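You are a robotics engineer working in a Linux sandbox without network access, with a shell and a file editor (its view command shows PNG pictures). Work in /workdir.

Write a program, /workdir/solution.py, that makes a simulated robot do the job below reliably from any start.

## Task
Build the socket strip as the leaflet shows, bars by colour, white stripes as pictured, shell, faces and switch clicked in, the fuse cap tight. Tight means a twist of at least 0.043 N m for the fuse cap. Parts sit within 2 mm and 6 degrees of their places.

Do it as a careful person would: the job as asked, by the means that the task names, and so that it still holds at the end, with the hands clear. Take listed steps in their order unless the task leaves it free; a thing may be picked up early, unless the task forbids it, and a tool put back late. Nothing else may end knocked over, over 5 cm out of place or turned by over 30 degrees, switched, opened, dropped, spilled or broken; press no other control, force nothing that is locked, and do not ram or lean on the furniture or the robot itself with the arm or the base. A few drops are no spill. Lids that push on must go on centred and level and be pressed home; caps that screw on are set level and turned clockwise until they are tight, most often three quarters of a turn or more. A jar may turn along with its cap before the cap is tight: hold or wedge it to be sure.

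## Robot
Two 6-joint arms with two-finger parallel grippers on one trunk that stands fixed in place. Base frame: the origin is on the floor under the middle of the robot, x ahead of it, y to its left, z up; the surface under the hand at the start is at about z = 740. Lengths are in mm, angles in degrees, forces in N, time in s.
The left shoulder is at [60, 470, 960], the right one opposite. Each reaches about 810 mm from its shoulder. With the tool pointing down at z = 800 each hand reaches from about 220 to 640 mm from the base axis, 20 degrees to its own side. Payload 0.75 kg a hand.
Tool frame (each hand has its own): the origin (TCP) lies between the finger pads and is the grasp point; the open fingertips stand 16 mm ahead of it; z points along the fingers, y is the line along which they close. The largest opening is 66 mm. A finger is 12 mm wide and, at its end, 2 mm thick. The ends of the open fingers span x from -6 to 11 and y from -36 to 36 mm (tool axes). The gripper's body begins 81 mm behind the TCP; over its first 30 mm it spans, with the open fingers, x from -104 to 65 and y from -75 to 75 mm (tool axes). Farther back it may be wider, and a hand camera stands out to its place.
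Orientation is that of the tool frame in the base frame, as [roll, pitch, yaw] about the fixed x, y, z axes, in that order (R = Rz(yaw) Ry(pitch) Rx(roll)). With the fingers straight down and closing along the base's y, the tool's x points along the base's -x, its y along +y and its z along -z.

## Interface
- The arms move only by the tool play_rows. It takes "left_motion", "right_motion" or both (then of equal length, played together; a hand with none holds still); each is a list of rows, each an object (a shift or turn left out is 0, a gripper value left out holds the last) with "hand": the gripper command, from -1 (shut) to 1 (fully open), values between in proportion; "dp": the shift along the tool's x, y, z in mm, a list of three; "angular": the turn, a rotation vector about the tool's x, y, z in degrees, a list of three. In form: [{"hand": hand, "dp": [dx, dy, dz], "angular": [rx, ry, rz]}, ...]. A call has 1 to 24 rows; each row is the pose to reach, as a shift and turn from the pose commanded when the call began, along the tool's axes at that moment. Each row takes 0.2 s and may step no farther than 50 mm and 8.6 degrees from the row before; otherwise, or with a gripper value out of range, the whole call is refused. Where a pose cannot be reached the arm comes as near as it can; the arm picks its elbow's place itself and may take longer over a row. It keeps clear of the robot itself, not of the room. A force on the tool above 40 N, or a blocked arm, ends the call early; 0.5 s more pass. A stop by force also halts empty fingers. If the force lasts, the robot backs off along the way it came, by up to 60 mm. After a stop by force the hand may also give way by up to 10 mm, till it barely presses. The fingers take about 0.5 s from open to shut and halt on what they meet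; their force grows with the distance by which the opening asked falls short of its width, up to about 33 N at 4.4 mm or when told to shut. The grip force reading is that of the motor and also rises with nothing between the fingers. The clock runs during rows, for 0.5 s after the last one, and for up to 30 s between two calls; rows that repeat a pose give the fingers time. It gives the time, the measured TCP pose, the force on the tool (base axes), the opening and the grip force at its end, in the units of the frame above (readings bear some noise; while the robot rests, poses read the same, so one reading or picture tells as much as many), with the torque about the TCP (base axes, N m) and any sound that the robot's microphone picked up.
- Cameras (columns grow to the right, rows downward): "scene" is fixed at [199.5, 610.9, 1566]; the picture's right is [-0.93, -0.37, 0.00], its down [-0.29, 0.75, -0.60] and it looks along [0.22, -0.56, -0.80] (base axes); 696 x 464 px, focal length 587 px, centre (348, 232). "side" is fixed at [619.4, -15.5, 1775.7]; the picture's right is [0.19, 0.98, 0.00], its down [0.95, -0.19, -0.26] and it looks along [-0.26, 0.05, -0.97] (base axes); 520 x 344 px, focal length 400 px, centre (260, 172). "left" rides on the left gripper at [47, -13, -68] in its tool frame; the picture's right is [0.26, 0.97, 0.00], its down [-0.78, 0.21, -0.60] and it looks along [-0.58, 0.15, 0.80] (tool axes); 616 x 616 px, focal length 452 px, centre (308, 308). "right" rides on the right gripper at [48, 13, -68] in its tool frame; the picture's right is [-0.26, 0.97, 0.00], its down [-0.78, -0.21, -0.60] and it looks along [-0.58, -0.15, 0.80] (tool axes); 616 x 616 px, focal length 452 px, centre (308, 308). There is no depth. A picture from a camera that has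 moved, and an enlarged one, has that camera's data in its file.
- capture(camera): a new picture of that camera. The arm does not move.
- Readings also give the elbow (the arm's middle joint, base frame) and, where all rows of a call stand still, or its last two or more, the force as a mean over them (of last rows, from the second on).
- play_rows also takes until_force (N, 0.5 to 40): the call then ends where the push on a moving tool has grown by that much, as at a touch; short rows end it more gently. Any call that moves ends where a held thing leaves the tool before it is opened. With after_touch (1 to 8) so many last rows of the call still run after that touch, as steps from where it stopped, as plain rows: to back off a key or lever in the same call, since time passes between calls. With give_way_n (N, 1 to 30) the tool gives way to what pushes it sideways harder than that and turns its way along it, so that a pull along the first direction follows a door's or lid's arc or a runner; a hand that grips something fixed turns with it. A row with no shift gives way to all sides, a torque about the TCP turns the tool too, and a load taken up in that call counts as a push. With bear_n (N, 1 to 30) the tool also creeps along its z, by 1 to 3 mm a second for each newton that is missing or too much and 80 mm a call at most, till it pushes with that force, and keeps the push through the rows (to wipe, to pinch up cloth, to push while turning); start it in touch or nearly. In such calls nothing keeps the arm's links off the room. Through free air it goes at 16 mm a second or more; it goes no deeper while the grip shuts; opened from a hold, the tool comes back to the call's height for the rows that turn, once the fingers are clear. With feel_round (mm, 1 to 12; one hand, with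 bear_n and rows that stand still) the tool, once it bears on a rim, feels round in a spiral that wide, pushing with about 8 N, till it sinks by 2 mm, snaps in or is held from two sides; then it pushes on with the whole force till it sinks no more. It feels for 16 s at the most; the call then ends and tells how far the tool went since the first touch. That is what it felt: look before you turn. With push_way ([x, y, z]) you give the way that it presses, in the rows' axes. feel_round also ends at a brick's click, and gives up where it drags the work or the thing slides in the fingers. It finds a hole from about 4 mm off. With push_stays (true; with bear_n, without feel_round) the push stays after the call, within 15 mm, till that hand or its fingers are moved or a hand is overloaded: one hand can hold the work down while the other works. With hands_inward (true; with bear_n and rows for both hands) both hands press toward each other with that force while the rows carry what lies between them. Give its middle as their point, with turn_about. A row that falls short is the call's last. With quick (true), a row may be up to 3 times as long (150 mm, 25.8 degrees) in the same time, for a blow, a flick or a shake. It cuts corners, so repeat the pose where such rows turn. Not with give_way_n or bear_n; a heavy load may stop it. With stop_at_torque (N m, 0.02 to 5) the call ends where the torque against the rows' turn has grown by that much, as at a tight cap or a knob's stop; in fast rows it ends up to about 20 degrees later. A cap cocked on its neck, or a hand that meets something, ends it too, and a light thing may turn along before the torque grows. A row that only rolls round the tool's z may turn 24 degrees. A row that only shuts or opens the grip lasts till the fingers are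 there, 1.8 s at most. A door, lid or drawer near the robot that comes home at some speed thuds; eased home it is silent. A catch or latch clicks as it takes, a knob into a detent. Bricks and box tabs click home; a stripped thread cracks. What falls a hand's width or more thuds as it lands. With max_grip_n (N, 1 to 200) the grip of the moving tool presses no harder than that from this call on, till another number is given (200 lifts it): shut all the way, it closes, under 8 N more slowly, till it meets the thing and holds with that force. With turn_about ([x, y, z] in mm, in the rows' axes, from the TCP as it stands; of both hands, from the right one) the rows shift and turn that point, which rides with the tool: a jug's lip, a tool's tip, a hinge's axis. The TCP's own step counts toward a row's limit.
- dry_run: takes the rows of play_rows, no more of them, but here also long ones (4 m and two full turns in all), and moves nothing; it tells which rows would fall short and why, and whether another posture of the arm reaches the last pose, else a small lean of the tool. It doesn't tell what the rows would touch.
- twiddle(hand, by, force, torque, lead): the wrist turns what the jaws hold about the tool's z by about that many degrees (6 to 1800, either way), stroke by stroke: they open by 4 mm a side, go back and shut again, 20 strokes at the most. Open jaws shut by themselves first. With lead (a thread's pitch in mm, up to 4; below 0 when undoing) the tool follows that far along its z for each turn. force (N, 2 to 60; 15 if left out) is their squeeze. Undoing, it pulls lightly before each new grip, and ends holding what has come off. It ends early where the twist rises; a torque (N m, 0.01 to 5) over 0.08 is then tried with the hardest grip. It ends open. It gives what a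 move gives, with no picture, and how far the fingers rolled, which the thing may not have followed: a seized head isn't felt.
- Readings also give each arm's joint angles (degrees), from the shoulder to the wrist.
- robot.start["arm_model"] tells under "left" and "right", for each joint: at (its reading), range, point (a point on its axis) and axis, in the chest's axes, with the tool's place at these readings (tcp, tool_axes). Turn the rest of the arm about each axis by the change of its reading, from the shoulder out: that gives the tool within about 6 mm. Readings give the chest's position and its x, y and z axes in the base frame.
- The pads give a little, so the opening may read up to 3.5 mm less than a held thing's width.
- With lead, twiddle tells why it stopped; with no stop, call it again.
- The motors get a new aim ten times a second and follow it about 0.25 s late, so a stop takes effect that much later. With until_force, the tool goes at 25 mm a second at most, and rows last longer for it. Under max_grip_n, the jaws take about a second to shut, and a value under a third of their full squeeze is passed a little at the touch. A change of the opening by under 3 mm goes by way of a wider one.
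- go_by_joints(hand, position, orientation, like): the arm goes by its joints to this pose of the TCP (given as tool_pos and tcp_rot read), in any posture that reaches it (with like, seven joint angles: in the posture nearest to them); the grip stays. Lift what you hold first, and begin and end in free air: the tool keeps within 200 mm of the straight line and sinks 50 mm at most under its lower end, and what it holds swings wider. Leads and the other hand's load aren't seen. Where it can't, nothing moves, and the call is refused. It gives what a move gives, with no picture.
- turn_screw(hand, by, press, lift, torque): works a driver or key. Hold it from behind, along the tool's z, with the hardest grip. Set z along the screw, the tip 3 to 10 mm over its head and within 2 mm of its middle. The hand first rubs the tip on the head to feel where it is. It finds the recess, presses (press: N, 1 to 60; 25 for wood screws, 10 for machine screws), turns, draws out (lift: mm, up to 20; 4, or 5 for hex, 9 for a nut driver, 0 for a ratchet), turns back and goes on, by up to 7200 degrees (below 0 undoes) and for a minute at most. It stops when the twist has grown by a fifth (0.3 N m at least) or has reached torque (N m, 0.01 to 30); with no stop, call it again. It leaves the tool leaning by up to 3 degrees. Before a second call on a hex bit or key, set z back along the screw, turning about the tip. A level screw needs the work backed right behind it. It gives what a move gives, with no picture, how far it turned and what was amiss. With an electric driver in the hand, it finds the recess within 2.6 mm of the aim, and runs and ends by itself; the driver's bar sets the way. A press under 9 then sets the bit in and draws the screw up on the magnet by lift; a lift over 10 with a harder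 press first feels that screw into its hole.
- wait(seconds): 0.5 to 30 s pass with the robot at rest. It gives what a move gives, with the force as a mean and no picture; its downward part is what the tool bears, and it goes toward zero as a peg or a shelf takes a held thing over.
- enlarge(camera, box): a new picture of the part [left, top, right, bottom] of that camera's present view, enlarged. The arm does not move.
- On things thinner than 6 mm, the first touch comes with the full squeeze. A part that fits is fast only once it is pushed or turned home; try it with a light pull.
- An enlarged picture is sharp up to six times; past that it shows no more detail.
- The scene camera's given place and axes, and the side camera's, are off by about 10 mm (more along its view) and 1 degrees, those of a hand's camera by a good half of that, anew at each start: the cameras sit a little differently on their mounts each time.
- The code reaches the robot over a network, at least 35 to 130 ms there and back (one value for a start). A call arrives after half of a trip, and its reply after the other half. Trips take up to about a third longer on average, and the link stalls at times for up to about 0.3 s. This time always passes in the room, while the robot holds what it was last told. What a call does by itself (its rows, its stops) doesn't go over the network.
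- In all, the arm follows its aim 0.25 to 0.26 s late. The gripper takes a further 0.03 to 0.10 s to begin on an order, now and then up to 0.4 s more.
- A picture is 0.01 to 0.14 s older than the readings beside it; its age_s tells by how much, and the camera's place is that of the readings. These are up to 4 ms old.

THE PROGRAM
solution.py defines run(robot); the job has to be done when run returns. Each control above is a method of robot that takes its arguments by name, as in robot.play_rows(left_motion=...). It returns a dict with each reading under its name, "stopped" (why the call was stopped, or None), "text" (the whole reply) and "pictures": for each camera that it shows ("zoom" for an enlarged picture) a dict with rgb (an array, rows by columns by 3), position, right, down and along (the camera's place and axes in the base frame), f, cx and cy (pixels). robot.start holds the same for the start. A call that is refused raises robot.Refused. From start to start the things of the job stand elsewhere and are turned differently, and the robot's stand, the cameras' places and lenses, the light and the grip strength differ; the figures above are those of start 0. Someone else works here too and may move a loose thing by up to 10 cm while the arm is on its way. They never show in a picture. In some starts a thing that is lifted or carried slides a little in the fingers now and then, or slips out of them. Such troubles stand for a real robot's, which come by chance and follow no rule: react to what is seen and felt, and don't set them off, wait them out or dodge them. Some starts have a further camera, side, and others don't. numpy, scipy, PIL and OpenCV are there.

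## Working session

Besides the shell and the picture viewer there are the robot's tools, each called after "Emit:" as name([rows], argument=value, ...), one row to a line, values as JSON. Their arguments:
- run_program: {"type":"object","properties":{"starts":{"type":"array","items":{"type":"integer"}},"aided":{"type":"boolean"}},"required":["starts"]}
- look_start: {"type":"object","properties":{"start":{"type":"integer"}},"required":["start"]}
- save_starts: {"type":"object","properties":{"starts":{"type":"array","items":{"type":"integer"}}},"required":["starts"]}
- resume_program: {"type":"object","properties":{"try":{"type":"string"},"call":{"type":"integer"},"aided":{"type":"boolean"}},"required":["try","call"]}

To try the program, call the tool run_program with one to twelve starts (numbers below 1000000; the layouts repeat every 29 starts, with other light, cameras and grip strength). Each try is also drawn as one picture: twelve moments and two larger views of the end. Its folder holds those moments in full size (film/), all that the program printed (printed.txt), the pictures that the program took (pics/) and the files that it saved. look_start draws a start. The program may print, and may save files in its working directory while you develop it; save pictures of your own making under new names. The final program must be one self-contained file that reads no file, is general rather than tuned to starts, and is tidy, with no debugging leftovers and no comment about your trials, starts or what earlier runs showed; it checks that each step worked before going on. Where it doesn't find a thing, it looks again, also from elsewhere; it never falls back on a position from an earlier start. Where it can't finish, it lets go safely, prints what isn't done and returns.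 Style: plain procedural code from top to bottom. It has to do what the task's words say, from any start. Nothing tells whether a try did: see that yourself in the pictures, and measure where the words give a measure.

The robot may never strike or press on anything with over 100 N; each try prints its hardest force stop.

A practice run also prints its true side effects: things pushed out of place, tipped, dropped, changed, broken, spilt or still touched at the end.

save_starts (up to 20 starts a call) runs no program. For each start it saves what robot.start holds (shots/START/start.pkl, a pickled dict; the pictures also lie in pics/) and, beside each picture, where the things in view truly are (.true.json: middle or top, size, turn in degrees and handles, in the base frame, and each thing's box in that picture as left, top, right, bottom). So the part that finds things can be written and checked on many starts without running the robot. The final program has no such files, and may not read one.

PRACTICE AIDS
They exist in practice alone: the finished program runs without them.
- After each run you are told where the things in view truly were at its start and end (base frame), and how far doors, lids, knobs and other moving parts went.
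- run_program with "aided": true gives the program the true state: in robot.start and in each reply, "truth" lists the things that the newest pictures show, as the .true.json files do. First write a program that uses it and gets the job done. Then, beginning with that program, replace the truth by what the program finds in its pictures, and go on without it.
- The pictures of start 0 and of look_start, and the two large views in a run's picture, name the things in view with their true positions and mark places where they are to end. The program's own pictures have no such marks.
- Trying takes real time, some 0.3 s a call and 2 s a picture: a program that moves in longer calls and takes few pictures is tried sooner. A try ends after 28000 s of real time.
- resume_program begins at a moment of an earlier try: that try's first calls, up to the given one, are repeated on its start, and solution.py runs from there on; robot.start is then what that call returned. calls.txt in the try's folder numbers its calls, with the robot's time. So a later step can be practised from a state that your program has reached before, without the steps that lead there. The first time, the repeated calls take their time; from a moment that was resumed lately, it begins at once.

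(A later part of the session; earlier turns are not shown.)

```bash
cd /workdir; cat solution.py; wc -l src/*.py; ls; ls runs | tail -12
```

```text
import sys; sys.path.insert(0,'/workdir')
from x import *
_adv=main.advance; seen=set()
def advance(name,seat,entry):
    if name not in seen and name not in('upper','green bar','shutter 2','shutter 3','face 2','face 3'):
        seen.add(name); T=THING[name]['pose']; log('NEG',name); find_at_seat(name,seat); THING[name]['pose']=T
    return _adv(name,seat,entry)
main.advance=advance
   111 src/10_geometry.py
   204 src/20_models.py
   277 src/30_arms.py
   200 src/40_vision.py
   239 src/50_survey.py
   417 src/60_finding.py
   251 src/70_planning.py
   415 src/80_handling.py
   123 src/90_job.py
  2237 total
__pycache__
a.py
b.py
build.sh
c.py
cal.pkl
calib.py
calx.pkl
cam.py
d.py
dev.py
dims.py
ed.py
kin.py
lg.sh
lowposes.pkl
m.py
main.py
models.py
o1.txt
o2.txt
ov.py
pfit.py
pics
plan.py
runs
shots
solution.py
src
start0
strip.py
t1.py
t2.py
v
vis.py
x.py
032_start3
032_start52
033_start30
033_start35
033_start36
033_start41
033_start42
033_start48
034_start30
034_start35
034_start36
034_start48
```

```bash
cd /workdir; cat src/10_geometry.py src/20_models.py src/30_arms.py
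```

```text
"""Builds the socket strip of the leaflet.

Lengths are in mm and angles in degrees. A pose is a 4 x 4 matrix. Every part has a solid
model, whose edges are fitted to the hand cameras' pictures; the same fits calibrate the arms.
"""
import os
from contextlib import suppress
from functools import lru_cache

os.environ.setdefault("OPENBLAS_NUM_THREADS", "1")

import cv2
import numpy as np
from numpy.linalg import inv, norm
from scipy import ndimage
from scipy.spatial.transform import Rotation

cv2.setNumThreads(1)

HANDS = ("left", "right")
SIDE = {"left": 1, "right": -1}
X, Y, Z = np.eye(3)
TABLE_Z = 740.0
BOARD_Z = 751.0

STATE = {}  # the robot and its last reply
ARM = {}  # by hand: aim, readings, calibration and what it holds
THING = {}  # by name: kind, pose and state of everything on the table


class Trouble(Exception):
    """A step did not work as it should."""


class OutOfReach(Trouble):
    """No arm gets to the place."""


# ---------------------------------------------------------------------------- geometry


def pose(p=(0, 0, 0), R=np.eye(3)):
    p = np.asarray(p, float)
    T = np.zeros(np.broadcast_shapes(p.shape[:-1], R.shape[:-2]) + (4, 4))
    T[..., :3, :3], T[..., :3, 3], T[..., 3, 3] = R, p, 1
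    return T


def about(axis, degrees):
    """Rotation about x (0), y (1) or z (2)."""
    a = np.radians(degrees)
    R = np.zeros(np.shape(a) + (3, 3))
    i, j = (axis + 1) % 3, (axis + 2) % 3
    R[..., axis, axis] = 1
    R[..., i, i] = R[..., j, j] = np.cos(a)
    R[..., j, i], R[..., i, j] = np.sin(a), -np.sin(a)
    return R


def rotation(vector):
    v = np.asarray(vector, float)
    return Rotation.from_rotvec(v.reshape(-1, 3), degrees=True).as_matrix().reshape(v.shape + (3,))


def turn_of(T):
    R = T[..., :3, :3]
    return Rotation.from_matrix(R.reshape(-1, 3, 3)).as_rotvec(degrees=True).reshape(R.shape[:-1])


def flat(x, y, z, yaw=0.0):
    return pose(np.stack(np.broadcast_arrays(x, y, z), -1), about(2, yaw))


def yaw_of(T):
    return np.degrees(np.arctan2(T[..., 1, 0], T[..., 0, 0]))


def apply(T, points):
    if np.ndim(points) == 1:
        return T[..., :3, :3] @ points + T[..., :3, 3]
    return points @ np.swapaxes(T[..., :3, :3], -1, -2) + T[..., None, :3, 3]


def moved(T, shift):
    return pose(shift) @ T


def nudged(T, step, centre):
    """T shifted by step[:3] and turned by step[3:] about the centre."""
    return pose(centre + step[:3], rotation(step[3:])) @ moved(T, -centre)


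def unit(v):
    return v / np.maximum(norm(v, axis=-1, keepdims=True), 1e-9)


def angle_between(a, b):
    return np.degrees(np.arccos(np.clip(np.sum(unit(a) * unit(b), -1), -1, 1)))


def swing(a, b):
    """The smallest rotation that takes direction a to direction b."""
    axis = np.cross(a, b)
    return rotation((unit(axis) if norm(axis) > 1e-9 else X) * angle_between(a, b))


def downward(p, yaw=0.0, tilt=0.0):
    """A tool pose. At yaw 0 the camera is on the robot's side; tilt leans the hand that way."""
    return pose(p, about(2, yaw) @ about(1, -np.asarray(tilt, float)) @ np.diag([-1.0, 1, -1]))


# ---------------------------------------------------------------------------- solid models


def box(x0, x1, y0, y1, z0, z1, solid=True):
    return "box", solid, np.array([x0, y0, z0], float), np.array([x1, y1, z1], float)


def slab(x, y, length, width, z0, z1, solid=True):
    return box(x - length / 2, x + length / 2, y - width / 2, y + width / 2, z0, z1, solid)


def rod(x, y, diameter, z0, z1, solid=True):
    return ("rod",) + slab(x, y, diameter, diameter, z0, z1, solid)[1:]


def inside(shapes, points):
    """Which points lie in the solid. Later shapes add to earlier ones or cut into them."""
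    result = np.zeros(points.shape[:-1], bool)
    for form, solid, low, high in shapes:
        hit = ((points >= low) & (points <= high)).all(-1)
        if form == "rod":
            hit &= norm(points[..., :2] - (low + high)[:2] / 2, axis=-1) <= (high - low)[0] / 2
        result[hit] = solid
    return result


def spread(length, spacing):
    count = max(2, round(length / spacing))
    return (np.arange(count)[:, None] + 0.5) / count * 2 - 1


def creases(shapes, spacing):
    """Points on the solid's edges, the normals of the two faces there, and which are convex."""
    rows = []
    for form, _, low, high in shapes:
        mid, half = (low + high) / 2, (high - low) / 2
        if form == "box":
            for along, a, b in ((X, Y, Z), (Y, Z, X), (Z, X, Y)):
                line = spread(2 * half @ along, spacing) * along
                rows += [(mid + (line + i * a + j * b) * half, a, b)
                         for i in (-1, 1) for j in (-1, 1)]
        else:
            ring = about(2, 180 * spread(2 * np.pi * half[0], spacing)[:, 0])[..., 0]
            rows += [(mid + (ring + end * Z) * half, ring, Z) for end in (-1, 1)]
    P, A, B = np.concatenate([np.broadcast_arrays(*row) for row in rows], axis=1)
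    signs = np.array([(1, 1), (1, -1), (-1, 1), (-1, -1)])
    filled = np.stack([inside(shapes, P + 0.12 * (i * A + j * B)) for i, j in signs], 1)
    convex, concave = filled.sum(1) == 1, filled.sum(1) == 3
    outward = signs[(filled == convex[:, None]).argmax(1)] * np.where(convex, -1, 1)[:, None]
    keep = np.flatnonzero(convex | concave)
    keep = keep[np.unique(np.round(P[keep] / 0.5), axis=0, return_index=True)[1]]
    return P[keep], (A * outward[:, :1])[keep], (B * outward[:, 1:])[keep], convex[keep]


def voxels(shapes, low, high, cell):
    axes = [np.arange(low[i] + cell / 2, high[i], cell) for i in range(3)]
    grid = np.zeros([len(a) for a in axes], bool)
    for form, solid, a, b in shapes:
        part = tuple(slice(*np.searchsorted(axes[i], [a[i], b[i]])) for i in range(3))
        mid = (a + b) / 2
        radius = np.hypot(axes[0][part[0], None] - mid[0], axes[1][None, part[1]] - mid[1])
        grid[part][(radius <= b[0] - mid[0]) | (form == "box")] = solid
    return np.pad(grid, 1)


def make_model(shapes, marks=(), spacing=1.0, cell=0.25, rounding=0.65):
    """Marks are flat rectangles on upper faces: x, y, length, width, z, turn."""
    P, A, B, convex = creases(shapes, spacing)
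    D = np.cross(A, B)
    for x, y, length, width, z, turn in marks:
        u, v = about(2, turn).T[:2]
        for along, across in ((u * length, v * width), (v * width, u * length)):
            line = spread(norm(along), spacing) * along / 2 + [x, y, z]
            line = np.r_[line + across / 2, line - across / 2]
            up = np.tile(Z, (len(line), 1))
            P, A, B, D = np.r_[P, line], np.r_[A, up], np.r_[B, up], np.r_[D, 0 * up + unit(along)]
            convex = np.r_[convex, np.ones(len(line), bool)]
    low = np.min([s[2] for s in shapes if s[1]], 0)
    high = np.max([s[3] for s in shapes if s[1]], 0)
    return dict(shapes=shapes, P=P, A=A, B=B, D=D, convex=convex, low=low, high=high,
                mid=(low + high) / 2, spacing=spacing, cell=cell,
                rounding=rounding * (convex & (np.sum(A * B, 1) < 0.5))[:, None],
                grid=voxels(shapes, low, high, cell))


@lru_cache(None)
def skin_of(kind):
    """Points all over a model's surface."""
    model = MODEL[kind]
    cells = np.argwhere(model["grid"] & ~ndimage.binary_erosion(model["grid"]))
    points = model["low"] + (cells - 0.5) * model["cell"]
    return points[np.unique(np.round(points / 0.7) @ [1e6, 1e3, 1], return_index=True)[1]]


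SOCKETS_X = (-5, 45, 95)
GROOVES_Y = {"brown": -14, "green": 0, "blue": 14}
FUSE_X, SWITCH_X = -82, -52
PINS = ((-7, 10), (0, 14), (7, 10))


def lidded(bottom, top):
    """The upper shell, alone or on the lower one."""
    return make_model(
        [slab(0, 0, 260, 56, bottom, top), rod(FUSE_X, 0, 17.4, top - 13, top, False),
         rod(SWITCH_X, 0, 16.1, top - 13, top, False)]
        + [slab(x, 0, 41.2, 41.2, top - 7, top, False) for x in SOCKETS_X]
        + [slab(x, 0, 23.3, 17.4, top - 9.7, top - 7, False) for x in SOCKETS_X], (), 2, 0.5, 0.2)


MODEL = {
    "board": make_model([slab(0, 0, 638, 328, -11, -1), slab(0, 0, 628, 317.6, -1, 0)], (), 6, 1, 0),
    "lower": make_model(
        [slab(0, 0, 260, 56, 0.2, 22), slab(0, 0, 254, 50, 10, 22, False),
         box(-127, -104, -25, 25, 10, 14), box(-127, -107.4, -13.6, 13.6, 3, 14, False),
         box(-130, -127, -13.6, 13.6, 3, 22, False), slab(-122.5, 0, 4.2, 35.2, 3, 14, False),
         slab(FUSE_X, 0, 21.2, 21.2, 3, 10, False), slab(SWITCH_X, 0, 24, 40, 3, 10, False)]
        + [slab(45, y, 151.2, 3.6, 3, 10, False) for y in GROOVES_Y.values()],
        [(x, y, 4.3, 9, 10, 0) for x in (-35, 123.7) for y in GROOVES_Y.values()], 2, 0.5, 0.5),
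    "upper": lidded(5.6, 23),
    "strip": lidded(0.6, 40),
    "rack": make_model([slab(0, 0, 165.2, 100, 0.4, 8.7)], spacing=3, cell=1),
    "block": make_model([box(-20.3, 74.5, -17.9, 17.9, 0.4, 13), rod(0, 0, 7.8, 2, 13, False),
                         rod(55.5, 0, 16.3, 2, 13, False)], spacing=2, cell=0.5),
    "bar": make_model([slab(0, 0, 150, 2.3, 0, 10)]
                      + [slab(x, 0, 9.8, 4.8, 7.3, 22) for x in (-50, 0, 50)]
                      + [slab(x, 0, 33.8, 4.8, 7.3, 13.5) for x in (-25, 25)], rounding=0.15),
    "inlet": make_model([slab(0, 0, 22, 26, 0, 24), slab(-3.5, 0, 3, 34, 0, 24),
                         box(-11, 3, -10.7, 10.7, 3.7, 20.7, False)]
                        + [slab(-2.5, y, 11, 2, z - 2, z + 2) for y, z in PINS]),
    "holder": make_model([slab(0, 0, 20, 20, 0, 8), rod(0, 0, 16, 8, 45),
                          rod(0, 0, 7.2, 20, 45, False)], rounding=0.45),
    "shutter": make_model([slab(0, 0, 22, 16, 0, 3), slab(0, 0, 15, 5, 3, 13)], spacing=0.8),
    "face": make_model([slab(0, 0, 40, 40, 0, 6), slab(0, 0, 46, 46, 6, 15)],
                       [(0, 19, 24, 3.1, 15, 0), (7.5, 9, 4, 8, 15, 0), (-7.5, 9, 4, 8, 15, 0),
                        (0, 0, 2, 8, 15, 0), (7.5, -10, 2, 8, 15, -30), (-7.5, -10, 2, 8, 15, 30)],
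                       1.3, 0.5),
    "fuse": make_model([rod(0, 0, 6, 0, 32)], spacing=0.7, rounding=0.3),
    "switch": make_model([rod(0, 0, 15, 0, 12.2), rod(0, 0, 22, 12.2, 21), rod(0, 0, 15, 21, 25)]),
    "cap": make_model([rod(0, 0, 17.9, 0, 15), rod(0, 0, 6.4, 0, 9, False)], spacing=0.7, rounding=1),
}


def finger_section(width, back):
    """A finger's x range and its inner and outer y at this distance behind its tip."""
    inner = width / 2 + 0.096 * back
    return -1.8 - 0.353 * back, 8.2 + 0.194 * back, inner, inner + 1.66 + 0.356 * min(back, 50)


def finger_model(width):
    """The fingers' edges that their own camera sees."""
    lines = []
    for side in (-1, 1):
        corners = []
        for back in (0, 30):
            rear, front, inner, outer = finger_section(width, back)
            corners += [np.array([x, side * y, 16 - back])
                        for x, y in ((rear, inner), (front, inner), (front, outer))]
        lines += [(corners[i], corners[j]) for i, j in ((0, 1), (1, 2), (0, 3), (2, 5))]
    P = [(a + b) / 2 + spread(norm(b - a), 0.7) * (b - a) / 2 for a, b in lines]
    D = [0 * p + unit(b - a) for p, (a, b) in zip(P, lines)]
    return dict(P=np.concatenate(P), D=np.concatenate(D), mid=np.zeros(3), grid=None)


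def screened(model, points, eye, samples=40):
    """Which points the model hides from the eye (all in the model's frame)."""
    ray = unit(eye - points)
    ray[np.abs(ray) < 1e-6] = 1e-6
    a, b = (model["low"] - points) / ray, (model["high"] - points) / ray
    enter = np.maximum(np.minimum(a, b).max(1), 0)
    leave = np.maximum(a, b).min(1)
    hit = leave > enter
    t = enter[hit, None] + (leave - enter)[hit, None] * ((np.arange(samples) + 0.5) / samples) ** 1.3
    cells = (points[hit, None] + t[..., None] * ray[hit, None] - model["low"]) / model["cell"] + 1
    cells = np.minimum(cells.astype(int), np.array(model["grid"].shape) - 1)
    hit[hit] = model["grid"][cells[..., 0], cells[..., 1], cells[..., 2]].any(1)
    return hit


def visible_edges(model, eye):
    """Points, directions and weights of the edges seen from the eye. Outlines count most."""
    if model["grid"] is None:
        return model["P"], model["D"], np.ones(len(model["P"]))
    ray = unit(eye - model["P"])
    a, b = np.sum(ray * model["A"], 1), np.sum(ray * model["B"], 1)
    keep = np.where(model["convex"], np.maximum(a, b), np.minimum(a, b)) > 0.05
    P, D = model["P"][keep], model["D"][keep]
    N = (model["A"] * (a > 0)[:, None] + model["B"] * (b > 0)[:, None])[keep]
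    W = np.where(model["convex"], np.where(a * b < 0, 1, 0.6), 0.2)[keep]
    both = model["A"] + model["B"]
    grazed = np.where((a * b < 0)[:, None], model["A"] * abs(b)[:, None] + model["B"] * abs(a)[:, None], both)
    inset = (model["rounding"] * (unit(grazed) - both))[keep]
    for form, solid, low, high in model["shapes"]:
        mid, half = (low + high) / 2, (high - low) / 2
        toward = (eye - mid) * [1, 1, 0]
        if form == "rod" and solid and norm(toward) > 1.5 * half[0]:
            for side in (-1, 1):
                out = about(2, side * np.degrees(np.arccos(half[0] / norm(toward)))) @ unit(toward)
                line = mid + (out + spread(2 * half[2], model["spacing"]) * Z) * half
                P, D, N = np.r_[P, line], np.r_[D, 0 * line + Z], np.r_[N, 0 * line + out]
                W, inset = np.r_[W, np.ones(len(line))], np.r_[inset, 0 * line]
    keep = ~screened(model, P + N * model["cell"] * 0.9, eye)
    return (P + inset)[keep], D[keep], W[keep]


# ---------------------------------------------------------------------------- arms

UPPER_ARM = np.array([59.55, 0, 300])
FOREARM, WRIST_TO_TCP = 300.0, 199.7
JOINT_LOW = np.array([-100, -60, 24, -120, 14, -168])
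JOINT_HIGH = np.array([100, 69.5, 160, 120, 119, 168])
COMPLIANCE = np.array([0.6, 0.3, 0.26, 0.9, 0.9, 0.9])  # degrees per N m


def shoulder(hand):
    return np.array([60.0, 470 * SIDE[hand], 960])


def pose_at(hand, q):
    """The tool's pose at these six joint angles."""
    s = -SIDE[hand]
    R = about(2, s * q[..., 0]) @ about(1, q[..., 1])
    p = shoulder(hand) + R @ UPPER_ARM
    R = R @ about(1, q[..., 2])
    p = p + R[..., 2] * FOREARM
    R = R @ about(2, s * q[..., 3]) @ about(1, q[..., 4])
    return pose(p + R[..., 2] * WRIST_TO_TCP, R @ about(2, s * q[..., 5]))


def joints_at(hand, T):
    """The inverse of pose_at. Beyond its reach the arm is stretched toward the pose."""
    wrist = T[..., :3, 3] - T[..., :3, 2] * WRIST_TO_TCP - shoulder(hand)
    upper, crook = norm(UPPER_ARM), np.arctan2(UPPER_ARM[0], UPPER_ARM[2])
    waist = np.degrees(np.arctan2(wrist[..., 1], wrist[..., 0]))
    cosine = (np.sum(wrist**2, -1) - upper**2 - FOREARM**2) / (2 * upper * FOREARM)
    bend = np.arccos(np.clip(cosine, -1, 1))
    lean = np.arctan2(norm(wrist[..., :2], axis=-1), wrist[..., 2])
    lean = lean - np.arctan2(FOREARM * np.sin(bend), upper + FOREARM * np.cos(bend))
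    M = np.swapaxes(about(2, waist) @ about(1, np.degrees(lean + bend)), -1, -2) @ T[..., :3, :3]
    s = -SIDE[hand]
    return np.degrees(np.stack([
        s * np.radians(waist), lean - crook, bend + crook, s * np.arctan2(M[..., 1, 2], M[..., 0, 2]),
        np.arccos(np.clip(M[..., 2, 2], -1, 1)), s * np.arctan2(M[..., 2, 1], -M[..., 2, 0])], -1))


def true_pose(hand, q, errors=None):
    """Where the tool truly is at these readings. Errors: joint offsets, shift, camera mount."""
    errors = ARM[hand]["errors"] if errors is None else errors
    return moved(pose_at(hand, q + errors[..., :6]), errors[..., 6:9])


def mount(hand, errors=None):
    """The camera's pose in the tool frame."""
    errors = ARM[hand]["errors"] if errors is None else errors
    return ARM[hand]["given_mount"] @ pose(errors[..., 9:12], rotation(errors[..., 12:15]))


def joints_for(hand, T):
    errors = ARM[hand]["errors"]
    return joints_at(hand, moved(T, -errors[6:9])) - errors[:6]


def within_range(q, margin=0):
    margin = margin * np.array([1, 0.25, 1, 1, 1, 1])
    return ((q > JOINT_LOW + margin) & (q < JOINT_HIGH - margin)).all(-1)


def tool(hand):
    return true_pose(hand, ARM[hand]["q"])


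def read_pose(reply, hand):
    R = Rotation.from_euler("xyz", reply[hand + "_tcp_rot"], degrees=True).as_matrix()
    return pose(reply[hand + "_tool_pos"], R)


def take_in(reply, active=None):
    """Keeps a reply's readings. After a stop the moving arm is aimed at where it stands."""
    STATE["reply"] = reply
    STATE["clicks"] = STATE.get("clicks", 0) + any(sound in reply.get("text", "") for sound in ("snap", "click"))
    for hand in HANDS:
        arm = ARM[hand]
        arm["q"] = joints_at(hand, read_pose(reply, hand))
        arm["width"] = reply[hand + "_gripper_width"]
        if hand == active and reply["stopped"]:
            arm["aim"] = arm["q"].copy()
        if arm["held"]:
            THING[arm["held"]]["pose"] = tool(hand) @ arm["grip"]
    if active and ARM[active]["held"] and "left the tool" in (reply["stopped"] or ""):
        name, ARM[active]["held"] = ARM[active]["held"], None
        raise Trouble("the %s slipped from the fingers" % name)
    return reply


def trailing(q, way):
    """How far joints that move this way (-1 to 1) stay off their aim, by weight and friction."""
    upper, fore, roll, pitch = np.radians([q[1] + 11, q[1] + q[2], q[3], q[4]])
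    hand = np.sin(fore) * np.cos(pitch) + np.cos(fore) * np.sin(pitch) * np.cos(roll)
    load = np.array([1, np.sin(upper), np.sin(fore), hand])
    sag = [0, load @ [0.26, 0.95, 0.55, 0.14], load @ [0.04, 0, 0.46, 0.08],
           -0.4 * np.sin(fore) * np.sin(roll) * np.sin(pitch),
           0.38 * (np.sin(fore) * np.cos(roll) * np.cos(pitch) + np.cos(fore) * np.sin(pitch)), 0]
    friction = [0.24, load @ [0.31, 0.47, 0.11, 0.08], 0.45, 0.15, 0.15, 0.22]
    return np.array(sag) - way * np.array(friction)


def play(hand, aims, grip=None, **options):
    """Plays one row for each of these joint aims."""
    arm = ARM[hand]
    back = inv(pose_at(hand, arm["aim"]))
    rows = []
    for aim in aims:
        step = back @ pose_at(hand, aim)
        rows.append({"dp": step[:3, 3].tolist(), "angular": turn_of(step).tolist()})
        if grip is not None:
            rows[-1]["hand"] = float(np.clip(grip / 33 - 1, -1, 1))
    reply = STATE["robot"].play_rows(**{hand + "_motion": rows}, **options)
    arm["aim"] = np.array(aims[-1])
    return take_in(reply, hand)


def aims_along(hand, path):
    """The joint aims that make the joints pass through these readings despite their friction."""
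    aims, last, way = [], ARM[hand]["q"], np.zeros(6)
    for q in path:
        moving = np.abs(q - last) > 0.05
        way = np.where(moving, np.sign(q - last), way)
        last = np.where(moving, q, last)
        aims.append(q - trailing(q, way) - ARM[hand]["bias"])
    return aims


def follow(hand, path, grip=None, **options):
    """Moves through these joint readings, one row each. Tells whether it was not stopped."""
    aims = [ARM[hand]["aim"]]
    for aim in aims_along(hand, path):
        step = inv(pose_at(hand, aims[-1])) @ pose_at(hand, aim)
        count = int(max(norm(step[:3, 3]) / 46, norm(turn_of(step)) / 8.2)) + 1
        aims += list(np.linspace(aims[-1], aim, count + 1)[1:])
    for first in range(1, len(aims), 20):
        if play(hand, aims[first:first + 20], grip, **options)["stopped"]:
            return False
    return True


def straight(hand, start, end, pace):
    """Joint readings along a straight line of the tool, in steps of at most pace."""
    turn = turn_of(end @ inv(start))
    shift = end[:3, 3] - start[:3, 3]
    count = int(max(norm(shift) / pace, norm(turn) / min(7, pace))) + 1
    u = np.arange(1, count + 1)[:, None] / count
    return list(joints_for(hand, pose(start[:3, 3] + u * shift, rotation(u * turn) @ start[:3, :3])))


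def rest(seconds=0.5):
    return take_in(STATE["robot"].wait(seconds=seconds))


def error_at(hand, goal, point=16 * Z):
    """How far this point of the tool is from where it would be at the goal."""
    return apply(tool(hand), point) - apply(goal, point)


def descend(hand, goal, rise, grip=None, **options):
    """Comes down slowly to the pose from straight above it, and learns from what it misses."""
    top = moved(goal, rise * Z)
    path = straight(hand, tool(hand), top, 10)
    return follow(hand, path + path[-1:] + straight(hand, top, goal, 2.5), grip, **options)


def learn(hand, goal, gain=0.6):
    ARM[hand]["bias"] = ARM[hand]["bias"] + gain * np.clip(ARM[hand]["q"] - joints_for(hand, goal), -1, 1)


def settle(hand, goal, tolerance, grip=None, point=16 * Z):
    """Brings the point of the tool to its goal in free air."""
    for _ in range(6):
        if not descend(hand, goal, 8, grip):
            raise Trouble("the %s arm was stopped on its way down" % hand)
        learn(hand, goal)
        if norm(error_at(hand, goal, point) * [1, 1, 0.5]) < tolerance:
            return


def relax(hand):
    """Aims the arm at where it stands, so that it presses on nothing."""
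    follow(hand, [ARM[hand]["q"]] * 2)


def press(hand, point, newtons):
    """Presses straight down at this point of the tool."""
    q = ARM[hand]["q"]
    lever = (apply(pose_at(hand, q + np.eye(6)), point) - apply(pose_at(hand, q), point))[:, 2]
    push = -newtons * np.degrees(lever) / 1000 * COMPLIANCE
    aims = np.linspace(ARM[hand]["aim"], aims_along(hand, [q + push])[0], 6)
    play(hand, [*aims[1:], aims[-1]])


def set_grip(hand, width, **options):
    return play(hand, [ARM[hand]["aim"]] * 2, width, **options)


def hand_hull():
    """Points on the shut hand in the tool frame, and how each shifts with the opening."""
    points = []
    for back in (0, 3, 6, 10, 14, 19, 25, 32, 40, 50, 70):
        rear, front, inner, outer = finger_section(0, back)
        points += [(x, side * y, 16 - back, side / 2) for x in np.linspace(rear, front, 4)
                   for y in (inner, outer) for side in (-1, 1)]
    for xs, ys, zs in (((-28, 30), np.linspace(-76, 76, 7), (-80, -112)),
                       ((40, 66), (-27, 0, 27), (-62, -92)),
                       ((-105, -75, -45), (-26, 0, 26), (-98, -140)),
                       ((-32, 32), (-36, 36), (-150, -200, -235))):
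        points += [(x, y, z, 0) for x in xs for y in ys for z in zs]
    return np.array(points)[:, :3], np.array(points)[:, 3:] * Y


HAND_POINTS, HAND_SPREAD = hand_hull()


def hand_points(width):
    return HAND_POINTS + np.asarray(width)[..., None, None] * HAND_SPREAD


def hull_of(kind):
    """Points on the outer edges of a part."""
    model = MODEL[kind]
    points = model["P"][model["convex"]]
    return points[:: max(1, len(points) // 150)]


def carried_points(hand):
    points = hand_points(ARM[hand]["width"])
    held = ARM[hand]["held"]
    if held:
        points = np.r_[points, apply(ARM[hand]["grip"], hull_of(THING[held]["kind"]))]
    return points


def raised(hand, T, points, level):
    """The pose above T with all points above the level, drawn in to stay within reach."""
    T = moved(T, Z * max(0, level - apply(T, points)[:, 2].min()))
    inward = unit((shoulder(hand) - T[:3, 3] + T[:3, 2] * WRIST_TO_TCP) * [1, 1, 0])
    while joints_for(hand, T)[2] < JOINT_LOW[2]:
        T = moved(T, 3 * inward)
    return T


def travel(hand, goal, grip=None, level=BOARD_Z + 80):
    """Goes to the pose over the top of everything on the table."""
    points = carried_points(hand)
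    start = tool(hand)
    ARM[hand]["bias"] = np.zeros(6)
    first, last = raised(hand, start, points, level), raised(hand, goal, points, level)
    a, b = joints_for(hand, first), joints_for(hand, last)
    way = pose_at(hand, np.linspace(a, b, 21))
    step = inv(way[:-1]) @ way[1:]
    count = int(20 * max(norm(step[:, :3, 3], axis=1).max() / 40, norm(turn_of(step), axis=1).max() / 7.5))
    path = straight(hand, start, first, 25) if norm(first - start) > 1 else []
    path += [joints_for(hand, raised(hand, true_pose(hand, q), points, level))
             for q in np.linspace(a, b, count + 2)[1:]]
    if norm(last - goal) > 1:
        path += straight(hand, last, goal, 15)
    if not follow(hand, path + path[-1:], grip):
        raise Trouble("the %s arm was stopped on its way" % hand)
    miss = ARM[hand]["q"] - path[-1]
    ARM[hand]["aim"] += miss - np.clip(miss, -0.4, 0.4)


def park(hand):
    goal = downward([330, 420 * SIDE[hand], 960], -15 * SIDE[hand])
    if norm(tool(hand)[:3, 3] - goal[:3, 3]) > 40:
        travel(hand, goal)


def bring(hand, goal):
    """Travels with one arm, the other being out of its way. Empty fingers open."""
    park(HANDS[1 - HANDS.index(hand)])
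    STATE["active"] = hand
    travel(hand, goal, None if ARM[hand]["held"] else 66)
```

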